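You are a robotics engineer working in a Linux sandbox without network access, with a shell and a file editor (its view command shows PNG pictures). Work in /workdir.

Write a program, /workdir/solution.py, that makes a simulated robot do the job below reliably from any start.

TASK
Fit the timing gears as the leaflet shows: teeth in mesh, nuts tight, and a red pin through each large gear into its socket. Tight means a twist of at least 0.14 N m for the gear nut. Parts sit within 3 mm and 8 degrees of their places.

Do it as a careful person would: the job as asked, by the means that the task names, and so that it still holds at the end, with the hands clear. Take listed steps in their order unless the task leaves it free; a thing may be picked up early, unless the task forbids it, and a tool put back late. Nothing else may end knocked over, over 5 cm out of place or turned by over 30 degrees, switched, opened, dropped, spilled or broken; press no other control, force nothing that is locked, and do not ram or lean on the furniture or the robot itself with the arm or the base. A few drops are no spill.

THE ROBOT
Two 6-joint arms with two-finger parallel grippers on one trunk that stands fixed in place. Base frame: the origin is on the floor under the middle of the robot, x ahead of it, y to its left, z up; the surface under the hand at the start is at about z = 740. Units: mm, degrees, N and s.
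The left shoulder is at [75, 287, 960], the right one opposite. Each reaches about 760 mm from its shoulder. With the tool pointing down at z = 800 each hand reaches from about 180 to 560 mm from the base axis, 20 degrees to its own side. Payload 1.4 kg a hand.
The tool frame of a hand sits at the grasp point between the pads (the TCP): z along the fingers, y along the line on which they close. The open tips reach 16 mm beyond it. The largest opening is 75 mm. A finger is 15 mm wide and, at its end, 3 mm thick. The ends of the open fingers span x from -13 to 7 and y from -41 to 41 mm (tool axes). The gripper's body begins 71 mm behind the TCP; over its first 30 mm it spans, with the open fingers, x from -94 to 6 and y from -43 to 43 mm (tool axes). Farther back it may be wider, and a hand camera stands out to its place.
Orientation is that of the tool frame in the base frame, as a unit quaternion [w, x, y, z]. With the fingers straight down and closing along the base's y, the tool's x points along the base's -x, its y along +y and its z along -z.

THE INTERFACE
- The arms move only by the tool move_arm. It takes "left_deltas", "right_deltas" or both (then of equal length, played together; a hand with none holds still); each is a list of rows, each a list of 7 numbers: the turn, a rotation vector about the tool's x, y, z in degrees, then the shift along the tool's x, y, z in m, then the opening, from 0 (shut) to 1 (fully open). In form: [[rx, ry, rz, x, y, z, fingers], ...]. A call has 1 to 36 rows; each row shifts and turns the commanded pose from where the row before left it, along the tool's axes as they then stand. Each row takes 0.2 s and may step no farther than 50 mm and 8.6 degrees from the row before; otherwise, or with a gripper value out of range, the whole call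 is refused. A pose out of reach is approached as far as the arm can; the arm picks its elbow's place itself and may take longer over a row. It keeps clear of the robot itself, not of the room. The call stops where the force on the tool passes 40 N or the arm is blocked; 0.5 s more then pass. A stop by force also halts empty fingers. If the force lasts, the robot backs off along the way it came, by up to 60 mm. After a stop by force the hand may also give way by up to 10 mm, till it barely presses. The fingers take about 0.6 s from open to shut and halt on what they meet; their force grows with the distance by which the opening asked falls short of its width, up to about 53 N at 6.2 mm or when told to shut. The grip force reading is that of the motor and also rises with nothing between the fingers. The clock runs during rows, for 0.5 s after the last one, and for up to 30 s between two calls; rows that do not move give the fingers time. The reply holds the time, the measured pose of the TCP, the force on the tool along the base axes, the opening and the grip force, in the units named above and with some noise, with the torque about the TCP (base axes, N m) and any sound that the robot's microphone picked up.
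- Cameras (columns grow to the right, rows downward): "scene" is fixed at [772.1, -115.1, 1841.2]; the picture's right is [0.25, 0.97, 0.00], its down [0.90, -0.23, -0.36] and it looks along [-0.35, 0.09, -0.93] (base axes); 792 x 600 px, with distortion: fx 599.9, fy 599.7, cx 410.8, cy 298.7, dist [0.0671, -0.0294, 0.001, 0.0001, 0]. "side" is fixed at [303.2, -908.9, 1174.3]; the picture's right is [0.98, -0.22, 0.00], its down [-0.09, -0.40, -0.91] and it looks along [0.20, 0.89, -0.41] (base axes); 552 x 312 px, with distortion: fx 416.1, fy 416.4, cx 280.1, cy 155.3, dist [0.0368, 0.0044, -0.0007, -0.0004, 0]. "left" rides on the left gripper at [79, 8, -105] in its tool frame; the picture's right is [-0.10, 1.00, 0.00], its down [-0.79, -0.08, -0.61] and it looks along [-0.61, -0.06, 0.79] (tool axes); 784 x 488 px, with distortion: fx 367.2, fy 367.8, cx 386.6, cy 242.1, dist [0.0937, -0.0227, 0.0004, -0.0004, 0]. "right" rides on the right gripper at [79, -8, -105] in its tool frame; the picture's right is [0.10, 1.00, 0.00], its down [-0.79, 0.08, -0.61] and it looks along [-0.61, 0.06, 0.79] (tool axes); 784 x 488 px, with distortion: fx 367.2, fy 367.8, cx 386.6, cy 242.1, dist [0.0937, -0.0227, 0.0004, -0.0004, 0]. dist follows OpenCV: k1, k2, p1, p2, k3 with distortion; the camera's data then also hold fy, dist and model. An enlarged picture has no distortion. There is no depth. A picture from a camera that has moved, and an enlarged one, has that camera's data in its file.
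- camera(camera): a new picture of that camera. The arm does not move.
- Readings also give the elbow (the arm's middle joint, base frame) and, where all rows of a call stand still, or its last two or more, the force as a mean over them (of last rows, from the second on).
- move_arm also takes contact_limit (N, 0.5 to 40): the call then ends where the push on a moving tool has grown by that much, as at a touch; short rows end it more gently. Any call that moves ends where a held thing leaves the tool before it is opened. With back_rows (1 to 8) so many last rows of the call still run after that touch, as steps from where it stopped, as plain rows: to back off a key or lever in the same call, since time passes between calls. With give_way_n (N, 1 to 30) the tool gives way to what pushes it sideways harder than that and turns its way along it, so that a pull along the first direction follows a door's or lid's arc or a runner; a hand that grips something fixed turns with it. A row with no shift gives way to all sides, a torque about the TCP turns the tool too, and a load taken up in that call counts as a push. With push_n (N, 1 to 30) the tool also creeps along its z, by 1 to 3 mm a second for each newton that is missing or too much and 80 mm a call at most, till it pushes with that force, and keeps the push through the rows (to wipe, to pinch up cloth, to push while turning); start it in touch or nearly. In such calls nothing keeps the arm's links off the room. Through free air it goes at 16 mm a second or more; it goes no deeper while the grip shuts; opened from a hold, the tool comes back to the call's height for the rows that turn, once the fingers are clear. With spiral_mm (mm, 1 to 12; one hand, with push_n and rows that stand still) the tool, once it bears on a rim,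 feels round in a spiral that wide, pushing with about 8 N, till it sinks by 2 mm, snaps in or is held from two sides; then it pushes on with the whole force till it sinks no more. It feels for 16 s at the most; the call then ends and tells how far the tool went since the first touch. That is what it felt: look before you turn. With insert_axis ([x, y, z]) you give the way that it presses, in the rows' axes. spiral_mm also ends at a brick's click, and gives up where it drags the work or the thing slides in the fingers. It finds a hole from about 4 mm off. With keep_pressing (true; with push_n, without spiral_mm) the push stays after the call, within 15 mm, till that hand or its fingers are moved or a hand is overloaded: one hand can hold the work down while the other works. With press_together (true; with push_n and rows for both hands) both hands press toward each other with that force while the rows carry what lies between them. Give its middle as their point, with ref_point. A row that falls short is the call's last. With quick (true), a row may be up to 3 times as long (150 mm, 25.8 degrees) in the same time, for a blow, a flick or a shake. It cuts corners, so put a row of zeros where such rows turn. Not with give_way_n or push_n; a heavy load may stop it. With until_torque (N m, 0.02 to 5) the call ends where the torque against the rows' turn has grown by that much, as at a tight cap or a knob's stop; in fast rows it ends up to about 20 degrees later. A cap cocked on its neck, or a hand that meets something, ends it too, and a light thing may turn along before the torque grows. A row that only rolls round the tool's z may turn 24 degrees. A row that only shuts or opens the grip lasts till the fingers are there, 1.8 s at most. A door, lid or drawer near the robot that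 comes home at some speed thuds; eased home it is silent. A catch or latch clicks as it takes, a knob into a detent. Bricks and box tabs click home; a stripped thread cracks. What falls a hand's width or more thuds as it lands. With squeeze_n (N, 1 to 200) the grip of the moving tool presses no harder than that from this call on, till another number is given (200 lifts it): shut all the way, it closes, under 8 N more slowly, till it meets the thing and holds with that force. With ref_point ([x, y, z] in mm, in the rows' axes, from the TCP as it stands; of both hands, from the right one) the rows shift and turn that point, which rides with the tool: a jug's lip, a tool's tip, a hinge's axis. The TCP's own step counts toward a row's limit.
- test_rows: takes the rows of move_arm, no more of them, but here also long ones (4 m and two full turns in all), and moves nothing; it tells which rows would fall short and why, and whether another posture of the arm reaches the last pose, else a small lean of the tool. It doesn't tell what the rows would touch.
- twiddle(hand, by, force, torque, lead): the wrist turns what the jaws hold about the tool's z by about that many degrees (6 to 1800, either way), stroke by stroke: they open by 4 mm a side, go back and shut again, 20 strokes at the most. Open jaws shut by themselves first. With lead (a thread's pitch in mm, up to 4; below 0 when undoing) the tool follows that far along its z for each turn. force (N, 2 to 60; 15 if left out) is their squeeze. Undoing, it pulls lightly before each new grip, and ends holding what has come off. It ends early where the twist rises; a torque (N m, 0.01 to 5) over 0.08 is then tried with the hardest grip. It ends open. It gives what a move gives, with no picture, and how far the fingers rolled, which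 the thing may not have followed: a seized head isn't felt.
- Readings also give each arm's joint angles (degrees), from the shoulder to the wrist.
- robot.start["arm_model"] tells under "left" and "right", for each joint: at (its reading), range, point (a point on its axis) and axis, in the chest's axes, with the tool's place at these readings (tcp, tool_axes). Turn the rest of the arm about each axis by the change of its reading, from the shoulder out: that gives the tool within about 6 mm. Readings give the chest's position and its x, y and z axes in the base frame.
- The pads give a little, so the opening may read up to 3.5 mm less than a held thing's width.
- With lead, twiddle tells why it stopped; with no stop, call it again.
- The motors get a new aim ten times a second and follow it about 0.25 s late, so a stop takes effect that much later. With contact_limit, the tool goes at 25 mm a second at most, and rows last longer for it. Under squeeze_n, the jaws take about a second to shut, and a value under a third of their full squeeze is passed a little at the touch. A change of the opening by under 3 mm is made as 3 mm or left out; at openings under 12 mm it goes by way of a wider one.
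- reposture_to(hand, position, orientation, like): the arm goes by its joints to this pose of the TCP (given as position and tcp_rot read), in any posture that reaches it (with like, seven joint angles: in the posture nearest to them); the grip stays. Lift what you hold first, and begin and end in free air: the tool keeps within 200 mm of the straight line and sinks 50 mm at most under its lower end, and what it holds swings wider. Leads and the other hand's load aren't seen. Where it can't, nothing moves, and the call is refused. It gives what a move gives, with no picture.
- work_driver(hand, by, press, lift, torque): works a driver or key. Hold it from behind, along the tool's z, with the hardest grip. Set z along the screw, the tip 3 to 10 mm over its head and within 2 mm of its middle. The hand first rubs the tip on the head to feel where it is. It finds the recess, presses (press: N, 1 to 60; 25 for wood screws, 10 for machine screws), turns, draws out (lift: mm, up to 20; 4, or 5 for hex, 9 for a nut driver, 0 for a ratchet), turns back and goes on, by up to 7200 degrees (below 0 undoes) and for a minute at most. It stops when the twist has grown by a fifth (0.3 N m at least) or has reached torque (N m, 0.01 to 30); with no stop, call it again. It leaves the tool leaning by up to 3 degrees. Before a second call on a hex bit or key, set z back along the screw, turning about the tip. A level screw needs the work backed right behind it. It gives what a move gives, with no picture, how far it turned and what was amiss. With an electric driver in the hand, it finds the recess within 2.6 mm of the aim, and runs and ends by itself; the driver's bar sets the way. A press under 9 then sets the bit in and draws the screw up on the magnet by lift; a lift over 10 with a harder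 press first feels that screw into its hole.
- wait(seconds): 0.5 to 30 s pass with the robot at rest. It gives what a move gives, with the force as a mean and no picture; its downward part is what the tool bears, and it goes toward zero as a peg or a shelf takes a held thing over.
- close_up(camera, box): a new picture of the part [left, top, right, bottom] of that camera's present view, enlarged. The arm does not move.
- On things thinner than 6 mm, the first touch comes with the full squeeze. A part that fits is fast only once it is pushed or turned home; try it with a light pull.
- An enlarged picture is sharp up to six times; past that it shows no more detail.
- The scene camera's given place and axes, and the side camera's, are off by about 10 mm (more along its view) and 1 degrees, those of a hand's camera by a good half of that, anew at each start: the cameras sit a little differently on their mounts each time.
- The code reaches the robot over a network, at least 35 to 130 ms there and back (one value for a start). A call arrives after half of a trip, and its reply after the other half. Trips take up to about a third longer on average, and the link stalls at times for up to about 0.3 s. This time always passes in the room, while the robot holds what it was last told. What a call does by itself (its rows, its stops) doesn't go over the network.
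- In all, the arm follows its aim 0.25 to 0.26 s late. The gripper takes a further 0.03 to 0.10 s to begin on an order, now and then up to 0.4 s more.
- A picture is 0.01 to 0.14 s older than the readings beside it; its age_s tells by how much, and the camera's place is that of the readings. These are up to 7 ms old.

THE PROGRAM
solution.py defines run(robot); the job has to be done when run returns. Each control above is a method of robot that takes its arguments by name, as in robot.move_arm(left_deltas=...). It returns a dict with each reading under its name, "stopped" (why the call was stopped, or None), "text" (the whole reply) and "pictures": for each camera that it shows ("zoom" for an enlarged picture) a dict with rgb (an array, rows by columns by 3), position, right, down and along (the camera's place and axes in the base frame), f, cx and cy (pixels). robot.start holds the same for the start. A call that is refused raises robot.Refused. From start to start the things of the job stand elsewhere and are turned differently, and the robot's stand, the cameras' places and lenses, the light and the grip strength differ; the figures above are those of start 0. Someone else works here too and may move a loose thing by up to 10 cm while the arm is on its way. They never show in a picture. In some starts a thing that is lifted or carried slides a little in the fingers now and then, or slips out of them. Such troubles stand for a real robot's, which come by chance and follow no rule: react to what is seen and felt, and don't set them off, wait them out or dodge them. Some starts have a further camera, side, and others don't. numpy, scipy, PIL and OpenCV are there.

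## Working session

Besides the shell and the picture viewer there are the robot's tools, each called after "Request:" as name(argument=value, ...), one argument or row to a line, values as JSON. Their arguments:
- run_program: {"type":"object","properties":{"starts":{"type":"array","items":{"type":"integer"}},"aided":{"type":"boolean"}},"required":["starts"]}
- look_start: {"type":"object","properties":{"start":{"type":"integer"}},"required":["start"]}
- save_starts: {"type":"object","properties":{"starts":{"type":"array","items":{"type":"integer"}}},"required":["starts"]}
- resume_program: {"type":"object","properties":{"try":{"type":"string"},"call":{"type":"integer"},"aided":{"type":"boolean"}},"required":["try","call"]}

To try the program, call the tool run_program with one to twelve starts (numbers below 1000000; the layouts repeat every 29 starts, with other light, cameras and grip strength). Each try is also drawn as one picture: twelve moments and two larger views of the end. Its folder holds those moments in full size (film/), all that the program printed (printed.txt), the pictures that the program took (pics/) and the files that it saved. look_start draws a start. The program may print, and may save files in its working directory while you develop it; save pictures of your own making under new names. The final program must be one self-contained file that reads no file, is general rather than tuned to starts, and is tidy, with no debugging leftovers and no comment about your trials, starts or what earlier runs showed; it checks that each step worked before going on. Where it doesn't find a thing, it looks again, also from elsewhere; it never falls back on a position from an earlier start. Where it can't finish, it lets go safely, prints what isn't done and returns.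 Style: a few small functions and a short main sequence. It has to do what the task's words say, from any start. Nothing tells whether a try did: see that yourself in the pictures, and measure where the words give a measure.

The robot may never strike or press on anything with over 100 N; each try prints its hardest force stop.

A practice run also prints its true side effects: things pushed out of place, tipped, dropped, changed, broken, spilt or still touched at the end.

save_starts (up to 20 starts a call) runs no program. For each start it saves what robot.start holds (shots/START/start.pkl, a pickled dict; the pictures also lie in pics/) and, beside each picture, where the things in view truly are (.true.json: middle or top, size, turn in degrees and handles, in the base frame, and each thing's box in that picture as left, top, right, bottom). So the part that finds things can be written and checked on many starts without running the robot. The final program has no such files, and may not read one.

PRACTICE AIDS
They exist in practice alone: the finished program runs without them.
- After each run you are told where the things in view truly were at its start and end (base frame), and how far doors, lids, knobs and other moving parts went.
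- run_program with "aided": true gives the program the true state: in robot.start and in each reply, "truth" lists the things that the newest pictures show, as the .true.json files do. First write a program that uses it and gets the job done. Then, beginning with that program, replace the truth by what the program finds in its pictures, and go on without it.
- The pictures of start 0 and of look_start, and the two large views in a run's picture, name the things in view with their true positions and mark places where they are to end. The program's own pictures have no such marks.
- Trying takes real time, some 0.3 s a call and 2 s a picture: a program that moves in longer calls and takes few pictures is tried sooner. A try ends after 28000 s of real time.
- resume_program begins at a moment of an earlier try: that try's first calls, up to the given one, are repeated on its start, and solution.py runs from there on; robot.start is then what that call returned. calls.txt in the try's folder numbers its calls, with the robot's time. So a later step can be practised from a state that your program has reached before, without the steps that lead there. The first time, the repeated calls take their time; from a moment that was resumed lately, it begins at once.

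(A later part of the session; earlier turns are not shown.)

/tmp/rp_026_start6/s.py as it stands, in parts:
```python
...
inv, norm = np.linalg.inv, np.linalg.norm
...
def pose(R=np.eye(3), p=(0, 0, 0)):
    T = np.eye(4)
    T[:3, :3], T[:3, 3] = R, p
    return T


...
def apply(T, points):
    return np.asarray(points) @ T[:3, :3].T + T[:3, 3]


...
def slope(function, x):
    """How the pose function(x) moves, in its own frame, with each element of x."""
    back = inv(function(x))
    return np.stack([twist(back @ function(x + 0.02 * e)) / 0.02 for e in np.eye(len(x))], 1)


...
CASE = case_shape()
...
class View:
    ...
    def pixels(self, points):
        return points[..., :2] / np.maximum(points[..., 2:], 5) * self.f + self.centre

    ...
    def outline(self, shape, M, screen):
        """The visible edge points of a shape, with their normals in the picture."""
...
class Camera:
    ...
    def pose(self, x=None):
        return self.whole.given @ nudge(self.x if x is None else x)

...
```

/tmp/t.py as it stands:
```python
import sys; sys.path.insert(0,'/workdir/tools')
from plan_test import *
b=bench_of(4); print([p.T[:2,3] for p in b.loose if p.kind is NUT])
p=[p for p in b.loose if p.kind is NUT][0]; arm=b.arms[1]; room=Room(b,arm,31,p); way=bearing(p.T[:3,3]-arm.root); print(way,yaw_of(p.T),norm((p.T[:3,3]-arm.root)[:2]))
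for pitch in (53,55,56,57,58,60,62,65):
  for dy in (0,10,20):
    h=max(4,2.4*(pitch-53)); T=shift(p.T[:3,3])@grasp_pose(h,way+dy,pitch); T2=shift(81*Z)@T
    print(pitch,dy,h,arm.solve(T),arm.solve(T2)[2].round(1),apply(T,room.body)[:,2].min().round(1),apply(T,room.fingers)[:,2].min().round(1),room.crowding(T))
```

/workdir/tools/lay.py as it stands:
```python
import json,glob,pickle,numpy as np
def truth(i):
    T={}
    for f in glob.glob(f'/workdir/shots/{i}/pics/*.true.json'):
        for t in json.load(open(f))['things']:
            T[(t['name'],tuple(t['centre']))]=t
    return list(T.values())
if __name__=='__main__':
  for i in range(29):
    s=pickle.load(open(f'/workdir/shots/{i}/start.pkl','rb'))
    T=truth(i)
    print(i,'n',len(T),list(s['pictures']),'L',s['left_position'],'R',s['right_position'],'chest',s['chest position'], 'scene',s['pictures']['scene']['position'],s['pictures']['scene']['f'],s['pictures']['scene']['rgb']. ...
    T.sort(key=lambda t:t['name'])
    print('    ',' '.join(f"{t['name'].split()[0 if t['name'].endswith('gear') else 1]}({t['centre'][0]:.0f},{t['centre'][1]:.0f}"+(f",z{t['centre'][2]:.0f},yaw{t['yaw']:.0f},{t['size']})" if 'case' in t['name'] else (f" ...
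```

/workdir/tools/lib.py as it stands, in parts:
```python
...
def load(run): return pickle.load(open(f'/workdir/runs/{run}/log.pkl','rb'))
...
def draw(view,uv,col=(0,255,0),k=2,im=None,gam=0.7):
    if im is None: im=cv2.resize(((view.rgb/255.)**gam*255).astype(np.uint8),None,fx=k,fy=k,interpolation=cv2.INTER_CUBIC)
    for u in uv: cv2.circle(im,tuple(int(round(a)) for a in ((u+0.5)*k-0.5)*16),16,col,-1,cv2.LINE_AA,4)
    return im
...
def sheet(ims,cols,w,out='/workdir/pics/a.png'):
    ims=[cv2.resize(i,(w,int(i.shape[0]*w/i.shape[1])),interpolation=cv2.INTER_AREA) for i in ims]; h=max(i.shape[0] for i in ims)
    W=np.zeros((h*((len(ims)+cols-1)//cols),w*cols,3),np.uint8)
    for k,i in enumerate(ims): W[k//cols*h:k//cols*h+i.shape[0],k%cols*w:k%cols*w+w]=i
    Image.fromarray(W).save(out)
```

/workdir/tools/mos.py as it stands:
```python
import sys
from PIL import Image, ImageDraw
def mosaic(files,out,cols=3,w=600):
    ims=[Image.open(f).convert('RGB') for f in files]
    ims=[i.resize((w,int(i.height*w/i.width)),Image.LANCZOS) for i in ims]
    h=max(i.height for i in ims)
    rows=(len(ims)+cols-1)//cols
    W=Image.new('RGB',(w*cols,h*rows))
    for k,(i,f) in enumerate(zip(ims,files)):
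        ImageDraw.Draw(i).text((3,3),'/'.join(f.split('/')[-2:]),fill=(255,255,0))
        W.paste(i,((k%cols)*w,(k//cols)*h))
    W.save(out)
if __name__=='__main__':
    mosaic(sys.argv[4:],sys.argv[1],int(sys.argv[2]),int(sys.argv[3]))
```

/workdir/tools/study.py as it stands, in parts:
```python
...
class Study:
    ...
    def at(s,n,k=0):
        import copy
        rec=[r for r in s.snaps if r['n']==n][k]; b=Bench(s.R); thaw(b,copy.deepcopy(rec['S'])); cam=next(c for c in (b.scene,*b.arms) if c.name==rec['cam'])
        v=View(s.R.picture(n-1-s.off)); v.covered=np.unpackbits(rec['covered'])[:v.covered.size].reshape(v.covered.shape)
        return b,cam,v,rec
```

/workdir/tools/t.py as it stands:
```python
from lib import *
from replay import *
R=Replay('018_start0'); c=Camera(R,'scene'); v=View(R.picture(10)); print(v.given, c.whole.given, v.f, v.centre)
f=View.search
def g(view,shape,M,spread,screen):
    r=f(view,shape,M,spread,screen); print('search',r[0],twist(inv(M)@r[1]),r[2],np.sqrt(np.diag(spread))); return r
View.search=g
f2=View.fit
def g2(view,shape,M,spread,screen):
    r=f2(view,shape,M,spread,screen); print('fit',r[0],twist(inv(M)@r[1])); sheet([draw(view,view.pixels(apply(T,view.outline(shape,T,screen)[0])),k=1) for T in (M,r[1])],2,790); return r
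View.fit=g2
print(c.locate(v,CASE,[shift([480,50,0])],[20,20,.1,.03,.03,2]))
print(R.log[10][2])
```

```bash
cd /workdir; ls; ls runs | tail -20; cat tools/st.py tools/plan_test.py tools/study.py tools/build.sh; cat dev/wrap.py
```

```text
dev
old
pics
runs
shots
solution.py
src
src_023
start0
tools
023_start4
023_start5
023_start6
023_start7
023_start8
024_start5
024_start7
025_start7
026_start10
026_start17
026_start2
026_start20
026_start23
026_start24
026_start26
026_start28
026_start4
026_start5
026_start6
026_start7
from lib import *
class R: pass
def thaw(run,k):
    r=R(); r.start=pickle.load(open(f'/workdir/runs/{run}/start.pkl','rb')); b=Bench(r); S=pickle.load(open(f'/workdir/runs/{run}/state_{k:02d}.pkl','rb'))
    parts = [Part(next(k for k in KINDS if k.name == n), None) for n, d in S['parts']]
    for p, (n, d) in zip(parts, S['parts']): p.__dict__.update(d)
    b.loose = [parts[k] for k in S['loose']]; b.fitted = {k: parts[v] for k, v in S['fitted'].items()}; b.__dict__.update(S['rest'])
    for c, d in zip((b.scene, *b.arms), S['cams']): c.__dict__.update({k: parts[v] if k == 'part' and v is not None else v for k, v in d.items()})
    return b
from lib import *
NAMES={'cam':LARGE,'pump':LARGE,'idler':IDLER,'crank':CRANK,'bush':BUSH,'washer':WASHER,'nut':NUT,'pin':PIN}
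class R: pass
def bench_of(i):
    r=R(); r.start=pickle.load(open(f'/workdir/shots/{i}/start.pkl','rb')); b=Bench(r); T=truth(i)
    for t in T:
        n=t['name'].split(); n=n[0] if n[1]=='gear' else n[1]; c=np.array(t['centre'])-[0,0,740]
        if n=='case': b.case=shift([c[0]+4.9,c[1]-1.9,0]); continue
        P=upright([*c[:2],t['foot_top_z'][0]-740],t['yaw']+30*(n=='nut'))
        if n=='washer': P=upright([*c[:2],12],90) if t['tilt']<10 else about(c,rot(X,-31))@upright(c-2*Z,90)
        if n=='pin' and t['tilt']>60: P=upright(c,t['yaw'])@pose(rot(Y,90),-26*X)
        p=Part(NAMES[n],P); p.shade=float(n=='cam'); b.loose.append(p)
    if b.case is None:
        w=[p.T for p in b.loose if p.kind is WASHER]; b.case=shift([w[0][0,3]+15,max(t[1,3] for t in w)+216,0])
    P=np.array([(x,y) for x in range(int(b.case[0,3])-190,int(b.case[0,3])+150,48) for y in range(-600,600,48)],float)
    b.places=np.c_[P,np.minimum(gap(P,b.rings()+b.tray()),P[:,0]-b.case[0,3]+235)]
    return b
def fly(b,arm,T):
    out=''
    for a in b.arms:
        q=PARK if a is not arm else arm.readings_for(shift((CARRY+2-arm.lowest(T))*Z)@T)
        if abs(a.q-q).max()<1: continue
        path=route(a,q); c=min(clear_of_body(a,k) for k in path)
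        if c<0: out+='[BODY %.0f]'%c
        elif a is arm and min(abs(k[1:]-PARK[1:]).max() for k in path)<1 and abs(a.q-PARK).max()>1: out+='~'
        a.q=q
    return out
def go(b,kind,key,goals):
    p=min((p for p in b.loose if p.kind is kind),key=lambda part: -part.shade if kind is LARGE else norm(part.T[:2, 3] - goals[0][:2, 3])); out=''
    if tilt_of(p.T)>60:
        for k in range(4):
            arm,g,goal,direct=plan_move(b,p,resting_poses(b,p,np.eye(4))); out+='%s%d/%d^'%(arm.name[0],round(180-tilt_of(p.T@g)),round(180-tilt_of(goal@g))); p.T=goal
            if direct: break
    for k in range(4):
        try: arm,g,goal,direct=plan_move(b,p,goals)
        except Trouble: out+='FAIL'; goal=goals[0]; break
        out+=fly(b,arm,p.T@g)+fly(b,arm,goal@g)+'%s%d'%(arm.name[0],round(180-tilt_of(p.T@g)))+('/%d'%abs(wrap(yaw_of(p.T@g),180)) if kind is WASHER else '')+('' if direct else '>')
        p.T=goal
        if direct: break
    p.T=goal; b.loose.remove(p); b.fitted[key]=p; return out,p
if __name__=='__main__':
  for i in map(int,sys.argv[1:]):
    b=bench_of(i); t=time.time(); o=[go(b,BUSH,'b',b.seats((0,0),BOSS))[0]]
    for s,y in (('cam',[66.3]),('idler',np.arange(23)*360/23),('pump',[-72.7]),('crank',np.arange(14)*360/14)): o.append(go(b,GEARS[s],s,b.seats(STUDS[s],BOSS,y))[0])
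    o.append('|')
    for s in STUDS: x,p=go(b,WASHER,'w'+s,b.seats(STUDS[s],47.5)); p.T[2,3]=42.1; o.append(x)
    o.append('|')
    for s in STUDS:
        x,p=go(b,NUT,'n'+s,b.seats(STUDS[s],55.5)); a,pi,f,l=plan_strokes(b,p); p.T[2,3]=46.2; o.append(x+'(%s%d/%d)'%(a.name[0],pi,round(f-l)))
    o.append('|')
    for s in SOCKETS: o.append(go(b,PIN,'p'+s,b.seats(SOCKETS[s],8.1))[0])
    v=[vantage(b,a,b.case[:3,3]+20*Z,*k) for a in b.arms for k in ((35,15,150),(-35,15,130),(0,30,100),(0,5,100))]
    print(i,' '.join(o),[None if T is None else round(180-tilt_of(T)) for T in v],round(time.time()-t),flush=True)
from lib import *
from replay import Replay
exec(open('/workdir/dev/wrap.py').read().split('def freeze')[1].join(['def freeze','']).split('_attempt = attempt')[0])
class Study:
    def __init__(s,run,off=0):
        s.R=Replay(run); s.off=off; s.snaps=pickle.load(open(f'/tmp/rp_{run}/snap.pkl','rb'))
    def at(s,n,k=0):
        import copy
        rec=[r for r in s.snaps if r['n']==n][k]; b=Bench(s.R); thaw(b,copy.deepcopy(rec['S'])); cam=next(c for c in (b.scene,*b.arms) if c.name==rec['cam'])
        v=View(s.R.picture(n-1-s.off)); v.covered=np.unpackbits(rec['covered'])[:v.covered.size].reshape(v.covered.shape)
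        return b,cam,v,rec
#!/bin/bash
# build.sh UPTO devfiles... : src files up to that letter + dev files
cd /workdir; u=$1; shift
(for f in src/*.py; do b=$(basename $f); [[ ! ${b:0:1} > $u ]] && cat $f; done; for f in "$@"; do cat dev/$f; done) > solution.py
python3 -c "import ast;ast.parse(open('/workdir/solution.py').read())"


# ======================= DEV =======================
import pickle, time, os, traceback
np.set_printoptions(suppress=True, precision=2, linewidth=220)
LOG = []; DEV = dict(depth=0, n=0, t=0, bench=None, step=0, fits={})
class Rec:
    def __init__(s, robot): s.r = robot; s.start = robot.start; s.Refused = robot.Refused
    def __getattr__(s, name):
        if name.startswith('__') or name == 'r': raise AttributeError(name)
        f = getattr(s.r, name)
        def g(**k):
            t = time.time(); r = f(**k); DEV['n'] += 1; s.last = r; DEV['t'] = r.get('t', DEV['t'])
            LOG.append((name, '', k, {**r, 'pictures': {n: {a: b for a, b in p.items() if a != 'rgb'} for n, p in r.get('pictures', {}).items()}}, time.time() - t))
            if name != 'close_up':
                tail = [l for l in r['text'].split('\n') if ':' not in l[:32] or 'sound' in l or 'stopped' in l]
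                tail = [l for l in tail if l.strip() and 'joints allow' not in l]
                if tail: say('!!', ' / '.join(tail)[:260])
            return r
        return g
def say(*a):
    with open('log.txt', 'a') as f: print('[%d t%.0f]' % (DEV['n'], DEV['t']), ' ' * DEV['depth'], *a, file=f)
def brief(a):
    if isinstance(a, Part): return a.kind.name + '@' + brief(a.T)
    if isinstance(a, (Camera, Kind)): return a.name
    if isinstance(a, np.ndarray) and a.shape == (4, 4): return '(%.1f %.1f %.1f y%.1f t%.1f)' % (*a[:3, 3], wrap(yaw_of(a)), tilt_of(a))
    if isinstance(a, (float, np.floating)): return '%.2f' % a
    if isinstance(a, tuple): return '(' + ' '.join(map(brief, a)) + ')'
    if isinstance(a, (str, int, bool, np.bool_)): return str(a)
    return ''
def rel(T): return brief(inv(DEV['bench'].case) @ T)
def traced(name, after=None, before=False):
    f = globals()[name]
    def g(*a, **k):
        if before: say('>', name, *map(brief, a)); DEV['depth'] += 1
        try: r = f(*a, **k)
        except Trouble as e:
            if not hasattr(e, 'told'): e.told = 1; say('TROUBLE in', name, e)
            raise
        finally: DEV['depth'] -= before
        if after: say(name, after(r, *a))
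        return r
    g.__name__ = name; globals()[name] = g
def axis(arm, goal):
    H = arm.held(); return 'off %s z %.1f tilt %s yaw %.1f' % ((H - goal)[:2, 3], H[2, 3], np.degrees(H[:2, 2]), wrap(yaw_of(H) - yaw_of(goal)))
traced('inspect', lambda r, b, c, p, s, *g: '%s %s %.2f%s' % (c.name, brief(p), r, ' case:' + rel(p.T) if gap(p.middle(), b.tray()) < 0 else ''))
traced('plan_move', lambda r, b, p, g: '%s pick %s goal %s tool %s direct %s' % (r[0].name, brief(p.T @ r[1]), brief(r[2]), brief(r[2] @ r[1]), r[3]))
traced('plan_strokes', lambda r, *a: brief(tuple(r)))
traced('height_seen', lambda r, b, arm, goal: axis(arm, goal))
traced('press', lambda r, arm, poses, force=0: '%.1f n%d at %s F %s' % (force, len(poses), rel(arm.held()), arm.robot.last[arm.name + '_wrist_force']))
traced('grasp_part', lambda r, b, arm, p, g: 'width %.1f off %s' % (arm.width, twist(inv(p.T @ g) @ arm.tool())))
traced('stroke', lambda r, arm, nut, *a: '%s %s z %.1f tip %s' % (brief(r), a[3:], nut.T[2, 3], apply(arm.tool(), 16 * Z) - nut.T[:3, 3]))
traced('survey', lambda r, b: 'missing %s clutter %d places %d shades %s' % ([(k.name, b.missing(k)) for k in KINDS if b.missing(k)], len(b.clutter), (b.places[:, 2] > 40).sum(), [round(p.shade, 2) for p in b.parts() if p.kind is LARGE]), True)
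traced('see_gears', lambda r, b: 'timing %s' % [round(float(timing_error(b, s)), 1) for s in SOCKETS if s in b.fitted])
traced('calibrate', lambda r, b, a: '%s base %s zero %s mount %s' % (a.name, a.x[BASE], a.x[ZERO], a.x[MOUNT]), True)
for _n in 'enter drive_home leave set_down free_hands sits bring search time_gears'.split(): traced(_n, None, True)
for _n in 'swing check_grip see_held'.split(): traced(_n)
_locate = Camera.locate
def _locate_told(cam, view, shape, guesses, sigma, rings=(), held=False):
    before = cam.tool() if isinstance(cam, Arm) else cam.pose(); DEV['best'] = None
    s, T = _locate(cam, view, shape, guesses, sigma, rings, held)
    after = cam.tool() if isinstance(cam, Arm) else cam.pose()
    if shape is CASE: say('case %s %.2f innov %s' % (cam.name, s, (after - before)[:3, 3]))
    elif held: say('held %.2f moved %s' % (s, np.r_[apply(T, shape.points.mean(0)) - apply(guesses[0], shape.points.mean(0)), twist(T @ inv(guesses[0]))[3:]]))
    elif s < GOOD_FIT: say('poor fit %.2f' % s, brief(guesses[0]))
    _, out, screen = DEV['best']; n = DEV['n']; DEV['fits'][n] = DEV['fits'].get(n, 0) + 1
    if os.path.basename(os.path.dirname(os.getcwd())) == 'runs' or os.environ.get('OV'):
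        os.makedirs('ov', exist_ok=True)
        im = ((view.rgb / 255.) ** 0.7 * 255).astype(np.uint8); im[view.covered > 0, 2] //= 2
        P, nr = view.outline(shape, out[1], screen)
        if len(P):
            uv = view.pixels(apply(out[1], P)); g, c = view.nearest_edges(uv, nr, 2)
            for u, ok in zip(uv, (abs(g) < 0.9) & (c > 0.5)): cv2.circle(im, tuple(int(a) for a in np.round(u * 16)), 18, (0, 255, 0) if ok else (255, 0, 255), -1, cv2.LINE_AA, 4)
        cv2.putText(im, '%d %.2f' % (n, out[0]), (5, 25), 0, 0.8, (255, 255, 0), 2); cv2.imwrite('ov/%04d_%d.jpg' % (n, DEV['fits'][n]), im[..., ::-1], [1, 80])
    return s, T
Camera.locate = _locate_told
_fit = View.fit
def _fit_kept(view, shape, M, spread, screen):
    out = _fit(view, shape, M, spread, screen)
    if DEV.get('best') is None or out[0] > DEV['best'][0]: DEV['best'] = out[0], out, screen
    return out
View.fit = _fit_kept
def freeze(b):
    parts = b.parts(); ix = lambda p: None if p is None else parts.index(p)
    return dict(n=DEV['n'], step=DEV['step'], start=DEV['start'], parts=[(p.kind.name, {k: v for k, v in p.__dict__.items() if k != 'kind'}) for p in parts], loose=[ix(p) for p in b.loose], fitted={k: ix(p) for k, p in b.fitted.items()},
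                cams=[{k: ix(v) if k == 'part' else v for k, v in c.__dict__.items() if k not in ('robot', 'whole')} for c in (b.scene, *b.arms)], rest={k: v for k, v in b.__dict__.items() if k not in ('scene', 'arms', 'loose', 'fitted')})
def thaw(b, S):
    parts = [Part(next(k for k in KINDS if k.name == n), None) for n, d in S['parts']]
    for p, (n, d) in zip(parts, S['parts']): p.__dict__.update(d)
    b.loose = [parts[k] for k in S['loose']]; b.fitted = {k: parts[v] for k, v in S['fitted'].items()}; b.__dict__.update(S['rest'])
    for c, d in zip((b.scene, *b.arms), S['cams']): c.__dict__.update({k: parts[v] if k == 'part' and v is not None else v for k, v in d.items()})
_attempt = attempt
def attempt(bench, step, *a):
    S = freeze(bench); S['start'] = None
    pickle.dump(S, open('state_%02d.pkl' % DEV['step'], 'wb')); say('=====', DEV['step'], step.__name__, *a, 'real %.0f cpu %.0f' % (time.time() - DEV['t0'], time.process_time())); DEV['step'] += 1
    if step.__name__ in SKIP: return SKIP[step.__name__](bench, *a)
    def counted(*x):
        try: return step(*x)
        except Trouble as e: print('T%d[%d] %s' % (DEV['step'] - 1, DEV['n'], e)); say('FAILED', e); raise
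    return _attempt(bench, counted, *a)
SKIP = {}; RESUME = None; LAST = 99
_run, _Bench = run, Bench
def run(robot):
    global STEPS, Bench
    robot = Rec(robot); DEV['t0'] = time.time(); S = None
    if RESUME:
        folder, k = RESUME; S = pickle.load(open('/workdir/runs/%s/state_%02d.pkl' % (folder, k), 'rb')); robot.start = pickle.load(open('/workdir/runs/%s/start.pkl' % folder, 'rb')); DEV['n'], DEV['step'] = S['n'], k
    DEV['start'] = None; pickle.dump(robot.start, open('start.pkl', 'wb'))
    STEPS = STEPS[DEV['step']:LAST]
    def Bench(r):
        DEV['bench'] = b = _Bench(r)
        if S: thaw(b, S)
        return b
    try: _run(robot); say('END'); print('end', DEV['step'], 'calls', DEV['n'], 'real %.0f' % (time.time() - DEV['t0']))
    except Exception: say(traceback.format_exc()); print(traceback.format_exc()[-500:])
    finally: pickle.dump((robot.start, LOG), open('log.pkl', 'wb'))
```

```bash
cd /workdir; head -40 runs/026_start28/log.txt | cut -c1-220; echo; grep -n "calibrate" runs/026_start*/log.txt | grep base | cut -c1-200; cat shots/28/pics/*scene.true.json | python3 -c "
import json,sys
for t in json.load(sys.stdin) if True else []: print(t)" 2>&1 | cut -c1-260 | head -30
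```

```text
[0 t0]  ===== 0 get_ready real 0 cpu 0
[0 t0]  > free_hands 
[2 t12]  > search 
[2 t12]   > survey 
[11 t12]    case scene 0.88 innov [-1.94 -2.16  5.83]
[11 t12]    case scene 0.88 innov [ 0.02 -0.09 -0.  ]
[12 t12]    inspect scene large gear@(606.6 -175.0 -0.0 y14.5 t0.1) 0.78
[13 t12]    inspect scene large gear@(616.4 281.1 -0.0 y157.1 t0.0) 0.83
[14 t12]    inspect scene idler gear@(542.0 453.6 -0.0 y8.5 t0.0) 0.88
[15 t12]    inspect scene crank gear@(360.9 176.0 -0.0 y17.1 t0.0) 0.93
[16 t12]    inspect scene pin@(351.1 -211.0 -0.0 y0.0 t0.0) 0.87
[17 t12]    inspect scene pin@(622.1 -438.1 0.0 y0.0 t0.0) 0.81
[18 t12]    inspect scene bush@(744.7 397.2 0.0 y0.0 t0.0) 0.85
[19 t12]    inspect scene washer@(521.1 -276.0 11.8 y91.8 t4.7) 0.76
[20 t12]    inspect scene washer@(520.2 -164.8 11.8 y92.6 t0.8) 0.82
[21 t12]    inspect scene washer@(521.8 -332.1 11.6 y89.3 t0.3) 0.75
[22 t12]    inspect scene washer@(520.6 -220.5 11.8 y91.5 t0.8) 0.80
[23 t12]    inspect scene nut@(374.8 -142.9 -0.0 y30.6 t0.0) 0.73
[24 t12]    inspect scene nut@(714.9 -147.5 -0.0 y12.0 t0.0) 0.67
[25 t12]    inspect scene nut@(421.1 -312.6 -0.0 y18.0 t0.0) 0.75
[26 t12]    inspect scene nut@(409.3 -416.3 -0.0 y17.6 t0.0) 0.79
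[26 t12]   survey missing [] clutter 260 places 139 shades [np.float64(0.51), np.float64(1.12)]
[26 t12]  > calibrate  left
[28 t20]   held 0.84 moved [-0. -0.  0. -0. -0. -0.]
[30 t22]   held 0.86 moved [-0.03 -0.01 -0.   -0.   -0.   -0.  ]
[32 t29]   case left 0.86 innov [-4.02 -9.85  8.78]
[34 t33]   case left 0.10 innov [0. 0. 0.]
[36 t38]   case left 0.10 innov [0. 0. 0.]
[38 t42]   case left 0.06 innov [0. 0. 0.]
[40 t45]   case left 0.04 innov [0. 0. 0.]
[42 t47]   case left 0.81 innov [0.62 0.87 0.67]
[42 t47]  calibrate left base [-30.98   2.48  -0.43] zero [-1.78  0.32 -2.06 -4.53 -3.08  2.88] mount [ 4.18 -3.02 -8.38  0.31 -0.56 -0.32]
[42 t47]  > calibrate  right
[44 t48]   held 0.96 moved [-0.  0.  0.  0. -0. -0.]
[46 t50]   held 0.96 moved [-0.01 -0.01 -0.   -0.   -0.   -0.  ]
[50 t66]   case right 0.82 innov [ 0.81 -7.2   1.72]
[52 t71]   case right 0.84 innov [-1.01 -0.08 -0.8 ]
[54 t74]   case right 0.78 innov [-0.65 -1.93 -1.97]
[56 t78]   case right 0.79 innov [ 1.06 -0.43  0.73]
[56 t78]  calibrate right base [ 5.12 -3.32 -0.22] zero [-0.59  0.34  0.05  0.73 -0.16  4.6 ] mount [-1.13 -0.74 -3.18  0.41 -0.02  0.33]

runs/026_start10/log.txt:30:[38 t40]  calibrate left base [-17.67  -0.58  -0.28] zero [-0.73  0.39 -0.7  -1.58 -0.05  2.07] mount [ 0.62  1.34 -2.58  0.47  0.17  0.07]
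runs/026_start10/log.txt:38:[53 t71]  calibrate right base [-17.13   1.12   0.11] zero [ 0.75 -0.71 -0.01 -2.96  1.98 -0.3 ] mount [ 6.14 -5.1  -8.43  0.49  0.83  0.72]
runs/026_start17/log.txt:30:[39 t40]  calibrate left base [ 2.62 -3.22 -0.11] zero [ 0.58  0.96 -0.51  0.6   1.04 -3.9 ] mount [ 0.72  8.46 16.49  0.31 -0.16  0.07]
runs/026_start17/log.txt:38:[53 t71]  calibrate right base [-2.61  0.67 -0.46] zero [-0.14  0.21 -0.06 -0.13  1.62 -0.75] mount [ 0.34  2.55 13.77  0.52 -0.05 -0.03]
runs/026_start2/log.txt:30:[39 t42]  calibrate left base [ 1.87 -7.59  0.05] zero [-0.33  0.73 -0.76  0.24  0.15 -3.34] mount [ 1.    0.13  0.27  0.41 -0.31 -0.52]
runs/026_start2/log.txt:38:[53 t72]  calibrate right base [-3.81 -6.84 -0.58] zero [ 0.8  -0.49  0.01 -2.49  2.26  2.4 ] mount [ 4.08  5.46 -1.03  0.06  0.51 -0.01]
runs/026_start20/log.txt:30:[39 t46]  calibrate left base [ 4.67 -4.46  0.11] zero [-0.33  0.87 -0.11  0.16  0.39 -3.34] mount [-6.15 -1.73 -5.81  0.67 -0.26  0.27]
runs/026_start20/log.txt:38:[53 t77]  calibrate right base [ 5.3  -4.25 -1.29] zero [-0.41  0.06 -0.23  1.03  0.3   6.69] mount [-2.83  2.67  0.33  0.5   0.2   0.19]
runs/026_start23/log.txt:30:[39 t43]  calibrate left base [ 5.28  5.79 -0.44] zero [-0.11  1.31 -0.77  1.66  0.03  1.75] mount [ 3.88  5.77 -1.32  0.28  0.24 -0.14]
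runs/026_start23/log.txt:38:[53 t74]  calibrate right base [-6.52 10.57 -0.66] zero [-0.8   0.17 -0.49 -0.15  1.17 -0.62] mount [ 2.48  2.23 12.07  0.42  0.09  0.21]
runs/026_start24/log.txt:34:[42 t44]  calibrate left base [-4.68 18.06 -0.05] zero [ 0.73  1.13 -0.76  1.32  1.51 -0.43] mount [-3.76 -0.92 13.65  0.5  -0.49 -0.3 ]
runs/026_start24/log.txt:42:[56 t73]  calibrate right base [-21.01  21.28  -0.31] zero [-0.05  0.2  -0.46 -1.49  2.14 -0.43] mount [-0.59  4.3  12.85  0.39  0.03 -0.05]
runs/026_start26/log.txt:30:[38 t42]  calibrate left base [10.25  0.12 -1.35] zero [ 0.38  0.55 -0.26  0.38  0.78 -0.58] mount [-5.69  0.58  5.55  0.2  -0.48 -0.16]
runs/026_start26/log.txt:38:[51 t72]  calibrate right base [ 0.45 -5.11 -0.65] zero [ 0.12 -0.11 -0.13 -1.86  0.25 -0.32] mount [ 2.54 -2.93 -5.44 -0.05  0.18 -0.39]
runs/026_start28/log.txt:32:[42 t47]  calibrate left base [-30.98   2.48  -0.43] zero [-1.78  0.32 -2.06 -4.53 -3.08  2.88] mount [ 4.18 -3.02 -8.38  0.31 -0.56 -0.32]
runs/026_start28/log.txt:40:[56 t78]  calibrate right base [ 5.12 -3.32 -0.22] zero [-0.59  0.34  0.05  0.73 -0.16  4.6 ] mount [-1.13 -0.74 -3.18  0.41 -0.02  0.33]
runs/026_start4/log.txt:30:[39 t41]  calibrate left base [-8.68  5.54 -0.01] zero [ 1.3   0.4  -0.08 -2.13  0.73  0.65] mount [-6.23  5.09  1.1  -0.12 -0.    0.01]
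runs/026_start4/log.txt:38:[53 t72]  calibrate right base [-14.03   3.84   0.35] zero [-0.39  0.3  -0.2  -0.71  2.19  0.7 ] mount [ 1.96  0.11 -4.48  0.65  0.41  0.35]
runs/026_start5/log.txt:30:[40 t45]  calibrate left base [ 7.07  3.7  -0.11] zero [-0.38  2.39 -1.4   2.58  0.34 -0.82] mount [-2.3  -1.26 -2.18  0.06  0.01 -0.38]
runs/026_start5/log.txt:38:[54 t76]  calibrate right base [12.14 -2.97 -1.28] zero [ 0.04  0.33  0.22  1.54 -0.54  1.73] mount [ 6.84 -5.98  9.29 -0.28 -0.03  0.5 ]
runs/026_start6/log.txt:30:[38 t45]  calibrate left base [ 15.92 -10.1   -1.75] zero [-0.03  0.53 -0.21  1.04  1.54 -0.96] mount [ 1.81  1.95  7.44 -0.11 -0.28  0.04]
runs/026_start6/log.txt:38:[52 t78]  calibrate right base [ 23.6  -15.21  -0.81] zero [ 0.07  2.24 -1.59  3.46 -0.22 -1.4 ] mount [ 0.7   2.31 -0.15  0.72 -0.14  0.08]
runs/026_start7/log.txt:30:[39 t42]  calibrate left base [37.27 17.95 -1.74] zero [ 1.89  2.12 -2.03  4.39  0.54 -0.19] mount [-2.61 -3.93 12.17  0.68 -0.33 -0.25]
runs/026_start7/log.txt:38:[53 t75]  calibrate right base [21.73  2.74 -0.53] zero [-0.91  0.51 -0.53  2.06 -0.27 -0.56] mount [-5.63 -0.63  6.27  0.91  0.05 -0.17]
time_s
things
```

```bash
cd /workdir; cat tools/lib.py
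```

```text
import sys,glob,pickle,json,os,time
from PIL import Image
sys.path[:0]=['/workdir/tools']
from mos import mosaic
from lay import truth
def source(upto='z'):
    return ''.join(open(f).read() for f in sorted(glob.glob('/workdir/src/*.py')) if os.path.basename(f)[0]<=upto)
open('/tmp/src_all.py','w').write(source(os.environ.get('UPTO','z')))
exec(compile(open('/tmp/src_all.py').read(),'/tmp/src_all.py','exec'))
np.set_printoptions(suppress=True,linewidth=200,precision=2)
def load(run): return pickle.load(open(f'/workdir/runs/{run}/log.pkl','rb'))
def undist(p):
    K=np.array([[p['f'],0,p['cx']],[0,p['fy'],p['cy']],[0,0,1]]); K2=K.copy(); K2[1,1]=p['f']
    return {**p,'rgb':cv2.undistort(p['rgb'],K,np.array(p['dist']),None,K2)}
def draw(view,uv,col=(0,255,0),k=2,im=None,gam=0.7):
    if im is None: im=cv2.resize(((view.rgb/255.)**gam*255).astype(np.uint8),None,fx=k,fy=k,interpolation=cv2.INTER_CUBIC)
    for u in uv: cv2.circle(im,tuple(int(round(a)) for a in ((u+0.5)*k-0.5)*16),16,col,-1,cv2.LINE_AA,4)
    return im
def overlay(view,shape,M,**k):
    P,n=view.outline(shape,M); return draw(view,view.pixels(apply(M,P)),**k)
def sheet(ims,cols,w,out='/workdir/pics/a.png'):
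    ims=[cv2.resize(i,(w,int(i.shape[0]*w/i.shape[1])),interpolation=cv2.INTER_AREA) for i in ims]; h=max(i.shape[0] for i in ims)
    W=np.zeros((h*((len(ims)+cols-1)//cols),w*cols,3),np.uint8)
    for k,i in enumerate(ims): W[k//cols*h:k//cols*h+i.shape[0],k%cols*w:k%cols*w+w]=i
    Image.fromarray(W).save(out)
```

```bash
cd /workdir/tools; cat > /tmp/a.py <<'E'
from lib import *
for i in [0,6,7,10,24,28]:
    s=pickle.load(open(f'/workdir/shots/{i}/start.pkl','rb'))
    print(i,s['chest position'],s['chest axes'][0],[s['arm_model'][a]['joints'][0]['point'] if 'joints' in s['arm_model'][a] else list(s['arm_model'][a])  for a in ('left','right')])
for t in truth(28): print(t['name'],t['centre'])
E
python3 /tmp/a.py; cd ../runs/026_start28; python3 ../../tools/mos.py /workdir/pics/a.png 3 620 ov/0032_1.jpg ov/0034_1.jpg ov/0036_1.jpg ov/0038_1.jpg ov/0040_1.jpg ov/0042_1.jpg
```

```text
Traceback (most recent call last):
  File "/tmp/a.py", line 1, in <module>
    from lib import *
ModuleNotFoundError: No module named 'lib'
```

View /workdir/pics/a.png

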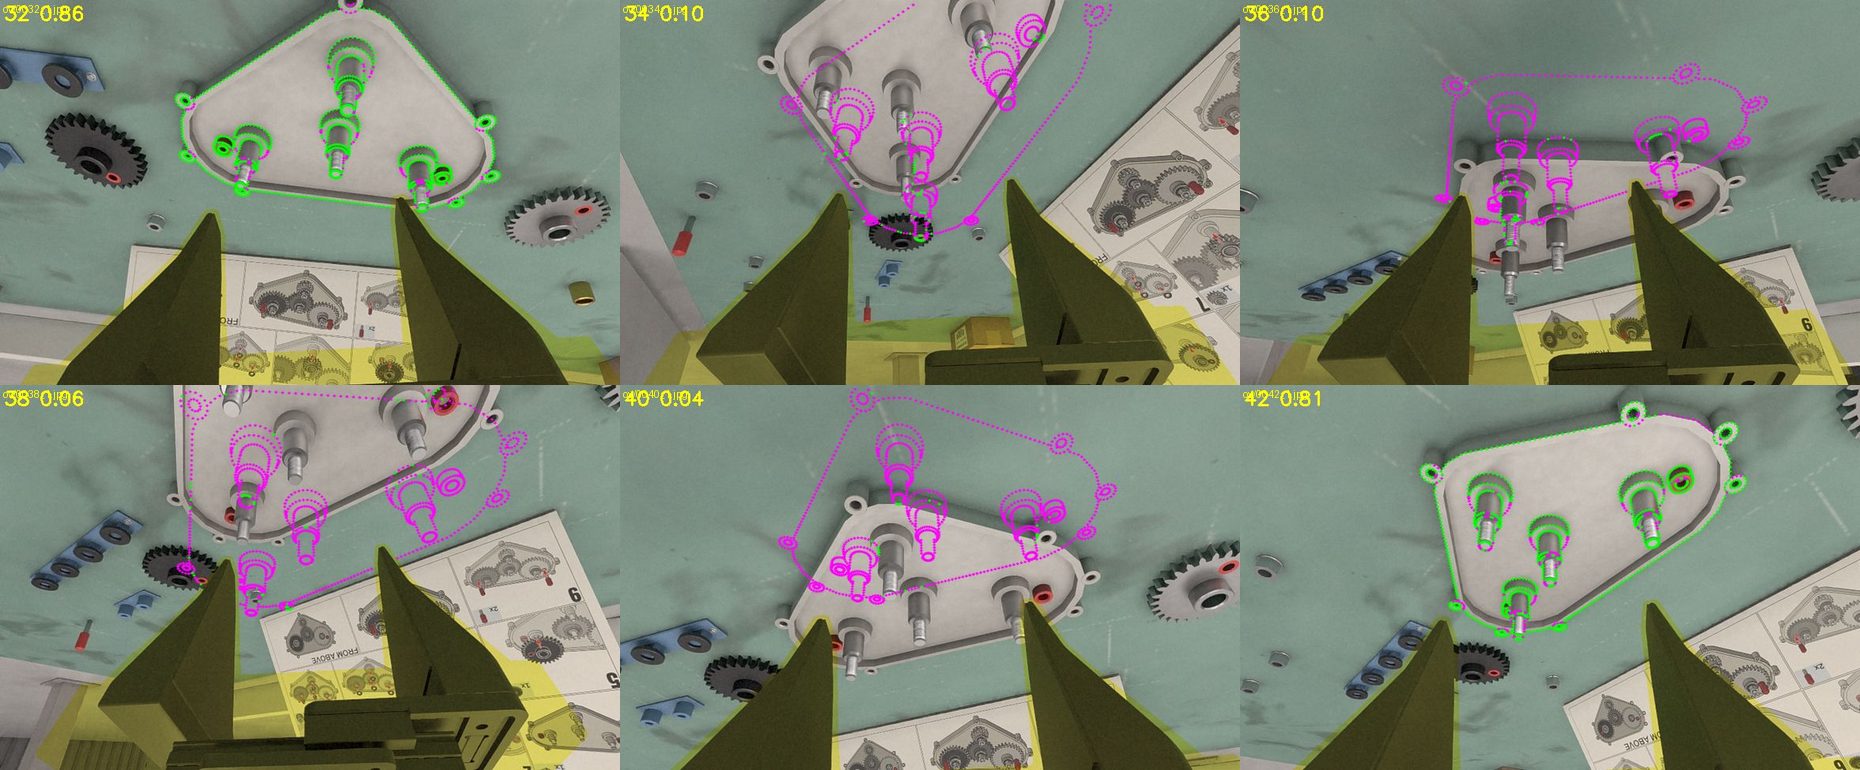

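```bash
cd /workdir/tools; cat snaps.py rp.py replay.py; cat ../dev/snap.py; cp /tmp/a.py t.py; python3 t.py
```

```text
# replay a run through its own program, keeping what each locate call had
import sys,os,shutil
sys.path.insert(0,'/workdir/tools')
from replay import *
for run in sys.argv[1:]:
    src=open(f'/workdir/runs/{run}/solution.py').read()+open('/workdir/dev/snap.py').read()
    d='/tmp/rp_'+run; shutil.rmtree(d,ignore_errors=True); os.makedirs(d); open(d+'/s.py','w').write(src)
    G={'__name__':'sol'}; exec(compile(src,d+'/s.py','exec'),G); os.chdir(d); R=Replay(run)
    try: G['run'](R)
    except End as e: print('END',e)
# replay a run's replies through the present source, as far as the calls agree
import sys,os,glob,shutil
sys.path.insert(0,'/workdir/tools')
from replay import *
run=sys.argv[1]; extra=sys.argv[2:]
src=''.join(open(f).read() for f in sorted(glob.glob('/workdir/src/*.py')))+''.join(open('/workdir/dev/'+f).read() for f in ['wrap.py']+extra)
d='/tmp/rp_'+run; shutil.rmtree(d,ignore_errors=True); os.makedirs(d); open(d+'/s.py','w').write(src); os.environ['OV']='1'
G={'__name__':'sol'}; exec(compile(src,d+'/s.py','exec'),G); os.chdir(d); R=Replay(run)
try: G['run'](R)
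except End as e: print('END',e)
import sys,glob,pickle,os,copy,io,contextlib
import numpy as np
from PIL import Image
class End(BaseException): pass
class Replay:
    class Refused(Exception): pass
    def __init__(s,run):
        s.start,s.log=pickle.load(open(f'/workdir/runs/{run}/log.pkl','rb')); s.k=0
        n=sum(l[0]=='close_up' for l in s.log); files=sorted(glob.glob(f'/workdir/runs/{run}/pics/*_zoom.png'),key=lambda f:int(os.path.basename(f).split('_')[0]))[-n:] if n else []
        s.files=dict(zip([k for k,l in enumerate(s.log) if l[0]=='close_up'],files))
    def picture(s,k): return {**s.log[k][3]['pictures']['zoom'],'rgb':np.array(Image.open(s.files[k]).convert('RGB'))}
    def __getattr__(s,name):
        def g(**kw):
            if s.k>=len(s.log) or s.log[s.k][0]!=name: raise End(s.k)
            r=dict(s.log[s.k][3])
            if name=='close_up': r['pictures']={'zoom':s.picture(s.k)}
            s.k+=1; return r
        return g
def replay(run,src=None,patch=None,quiet=True):
    G={'__name__':'sol'}; f=src or f'/workdir/runs/{run}/solution.py'; exec(compile(open(f).read(),f,'exec'),G)
    os.makedirs('/tmp/rp',exist_ok=True); os.chdir('/tmp/rp'); R=Replay(run); G['dump']=lambda r:None
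    if patch: patch(G,R)
    with contextlib.redirect_stdout(io.StringIO() if quiet else sys.stdout):
        try: G['run'](R)
        except End as e: print('END',e,file=sys.stderr)
        except Exception as e:
            if not quiet: raise
            print('EXC',repr(e),file=sys.stderr)
    return G,R
def fits(run):
    out=[]
    def patch(G,R):
        f=G['View'].fit
        def g(view,shape,M,spread,screen=None):
            r=f(view,shape,M,spread,screen); name=next((k for k,v in G['KINDS'].items() if v.shape is shape),'other')
            keep=None
            out.append(dict(run=run,k=R.k-1,name=name,score=r[0],M=r[1],M0=M,spread=spread,covered=np.packbits(view.covered),screen=screen is not None)); return r
        G['View'].fit=g
    replay(run,patch=patch); pickle.dump(out,open(f'/workdir/runs/{run}/fits.pkl','wb')); return out
if __name__=='__main__':
    for r in sys.argv[1:]: print(r,len(fits(r)))
# keeps everything that each locate call had, for later study
SNAP=[]
_loc2=Camera.locate
def _snap(cam,view,shape,guesses,sigma,rings=(),held=False):
    b=DEV['bench']; S=freeze(b) if b is not None and b.case is not None else None
    import copy
    name='case' if shape is CASE else next((k.name for k in KINDS if k.shape is shape),'other')
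    rec=copy.deepcopy(dict(n=DEV['n'],cam=cam.name,S=S,name=name,guesses=guesses,sigma=sigma,rings=rings,held=held,covered=np.packbits(view.covered)))
    out=_loc2(cam,view,shape,guesses,sigma,rings,held); rec['out']=out; SNAP.append(rec)
    return out
Camera.locate=_snap
_run2=run
def run(robot):
    try: _run2(robot)
    finally: pickle.dump(SNAP,open('snap.pkl','wb'))
0 [0.1, 0.1, 960.0] [1.0, -0.0002, 0.0] [['at', 'range', 'point', 'axis', 'slides', 'tcp', 'tool_axes'], ['at', 'range', 'point', 'axis', 'slides', 'tcp', 'tool_axes']]
6 [-0.0, 0.1, 960.2] [1.0, -0.0002, 0.0] [['at', 'range', 'point', 'axis', 'slides', 'tcp', 'tool_axes'], ['at', 'range', 'point', 'axis', 'slides', 'tcp', 'tool_axes']]
7 [-0.0, 0.0, 960.0] [1.0, 0.0, 0.0] [['at', 'range', 'point', 'axis', 'slides', 'tcp', 'tool_axes'], ['at', 'range', 'point', 'axis', 'slides', 'tcp', 'tool_axes']]
10 [0.2, 0.1, 960.1] [1.0, -0.0002, 0.0] [['at', 'range', 'point', 'axis', 'slides', 'tcp', 'tool_axes'], ['at', 'range', 'point', 'axis', 'slides', 'tcp', 'tool_axes']]
24 [0.0, -0.1, 960.0] [1.0, -0.0002, 0.0] [['at', 'range', 'point', 'axis', 'slides', 'tcp', 'tool_axes'], ['at', 'range', 'point', 'axis', 'slides', 'tcp', 'tool_axes']]
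28 [-0.1, -0.1, 960.0] [1.0, -0.0002, 0.0] [['at', 'range', 'point', 'axis', 'slides', 'tcp', 'tool_axes'], ['at', 'range', 'point', 'axis', 'slides', 'tcp', 'tool_axes']]
idler bush [746.0, 396.0, 752.0]
idler gear [544.0, 455.0, 752.0]
gear washer [515.0, -166.0, 754.0]
crank gear [359.0, 178.0, 752.0]
gear washer [515.0, -222.0, 754.0]
cam gear [616.0, 281.0, 752.0]
gear washer [515.0, -278.0, 754.0]
pump gear [602.0, -177.0, 752.0]
gear washer [515.0, -334.0, 754.0]
timing pin [615.0, -442.0, 766.0]
timing pin [345.0, -211.0, 766.0]
gear nut [401.0, -417.0, 746.0]
gear nut [414.0, -313.0, 746.0]
gear nut [711.0, -151.0, 746.0]
gear nut [369.0, -143.0, 746.0]
timing case [525.0, 52.0, 771.0]
```

```bash
cd /workdir/tools; python3 snaps.py 026_start28 026_start10 >/dev/null; cat > t.py <<'E'
from study import *
S=Study('026_start28'); ims=[]
for n in (32,34,36,38,40,42):
    b,cam,v,rec=S.at(n)
    M=inv(cam.pose())@b.case
    P,_=v.outline(CASE,M,lambda p:np.zeros(len(p),bool))
    ims.append(draw(v,v.pixels(apply(M,P)),k=1))
    G=slope(lambda x:inv(cam.pose(x))@b.case,cam.x); print(n,cam.q,np.sqrt(np.diag(G@cam.P@G.T)),cam.x[:9],S.R.log[n-1][3]['pictures']['zoom'].get('age_s'))
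sheet(ims,3,620)
E
python3 t.py
```

```text
32 [32.88 44.37 58.05 65.03 99.56 38.66] [34.39 35.45 25.35  2.89  3.53  3.1 ] [-0. -0. -0. -0. -0. -0. -0. -0. -0.] 0.113
34 [ 24.21  66.81  22.22  85.48  83.3  -42.24] [2.86 2.84 2.24 0.45 0.42 0.39] [-28.03   5.4   -0.6   -1.14   0.15  -1.54  -4.7   -2.67   3.34] 0.096
36 [27.56 32.11 93.88 30.9  92.05 -4.64] [2.67 1.9  1.98 0.3  0.39 0.26] [-28.03   5.4   -0.6   -1.14   0.15  -1.54  -4.7   -2.67   3.34] 0.12
38 [28.02 68.67 26.15 76.93 92.48 -4.43] [2.53 2.28 2.33 0.31 0.32 0.26] [-28.03   5.4   -0.6   -1.14   0.15  -1.54  -4.7   -2.67   3.34] 0.122
40 [31.47 32.31 72.98 59.39 98.59 12.8 ] [1.95 2.05 1.86 0.25 0.26 0.27] [-28.03   5.4   -0.6   -1.14   0.15  -1.54  -4.7   -2.67   3.34] 0.117
42 [ 23.13  35.17  71.03  60.61  85.67 -23.11] [2.44 2.8  1.92 0.34 0.42 0.38] [-28.03   5.4   -0.6   -1.14   0.15  -1.54  -4.7   -2.67   3.34] 0.097
```

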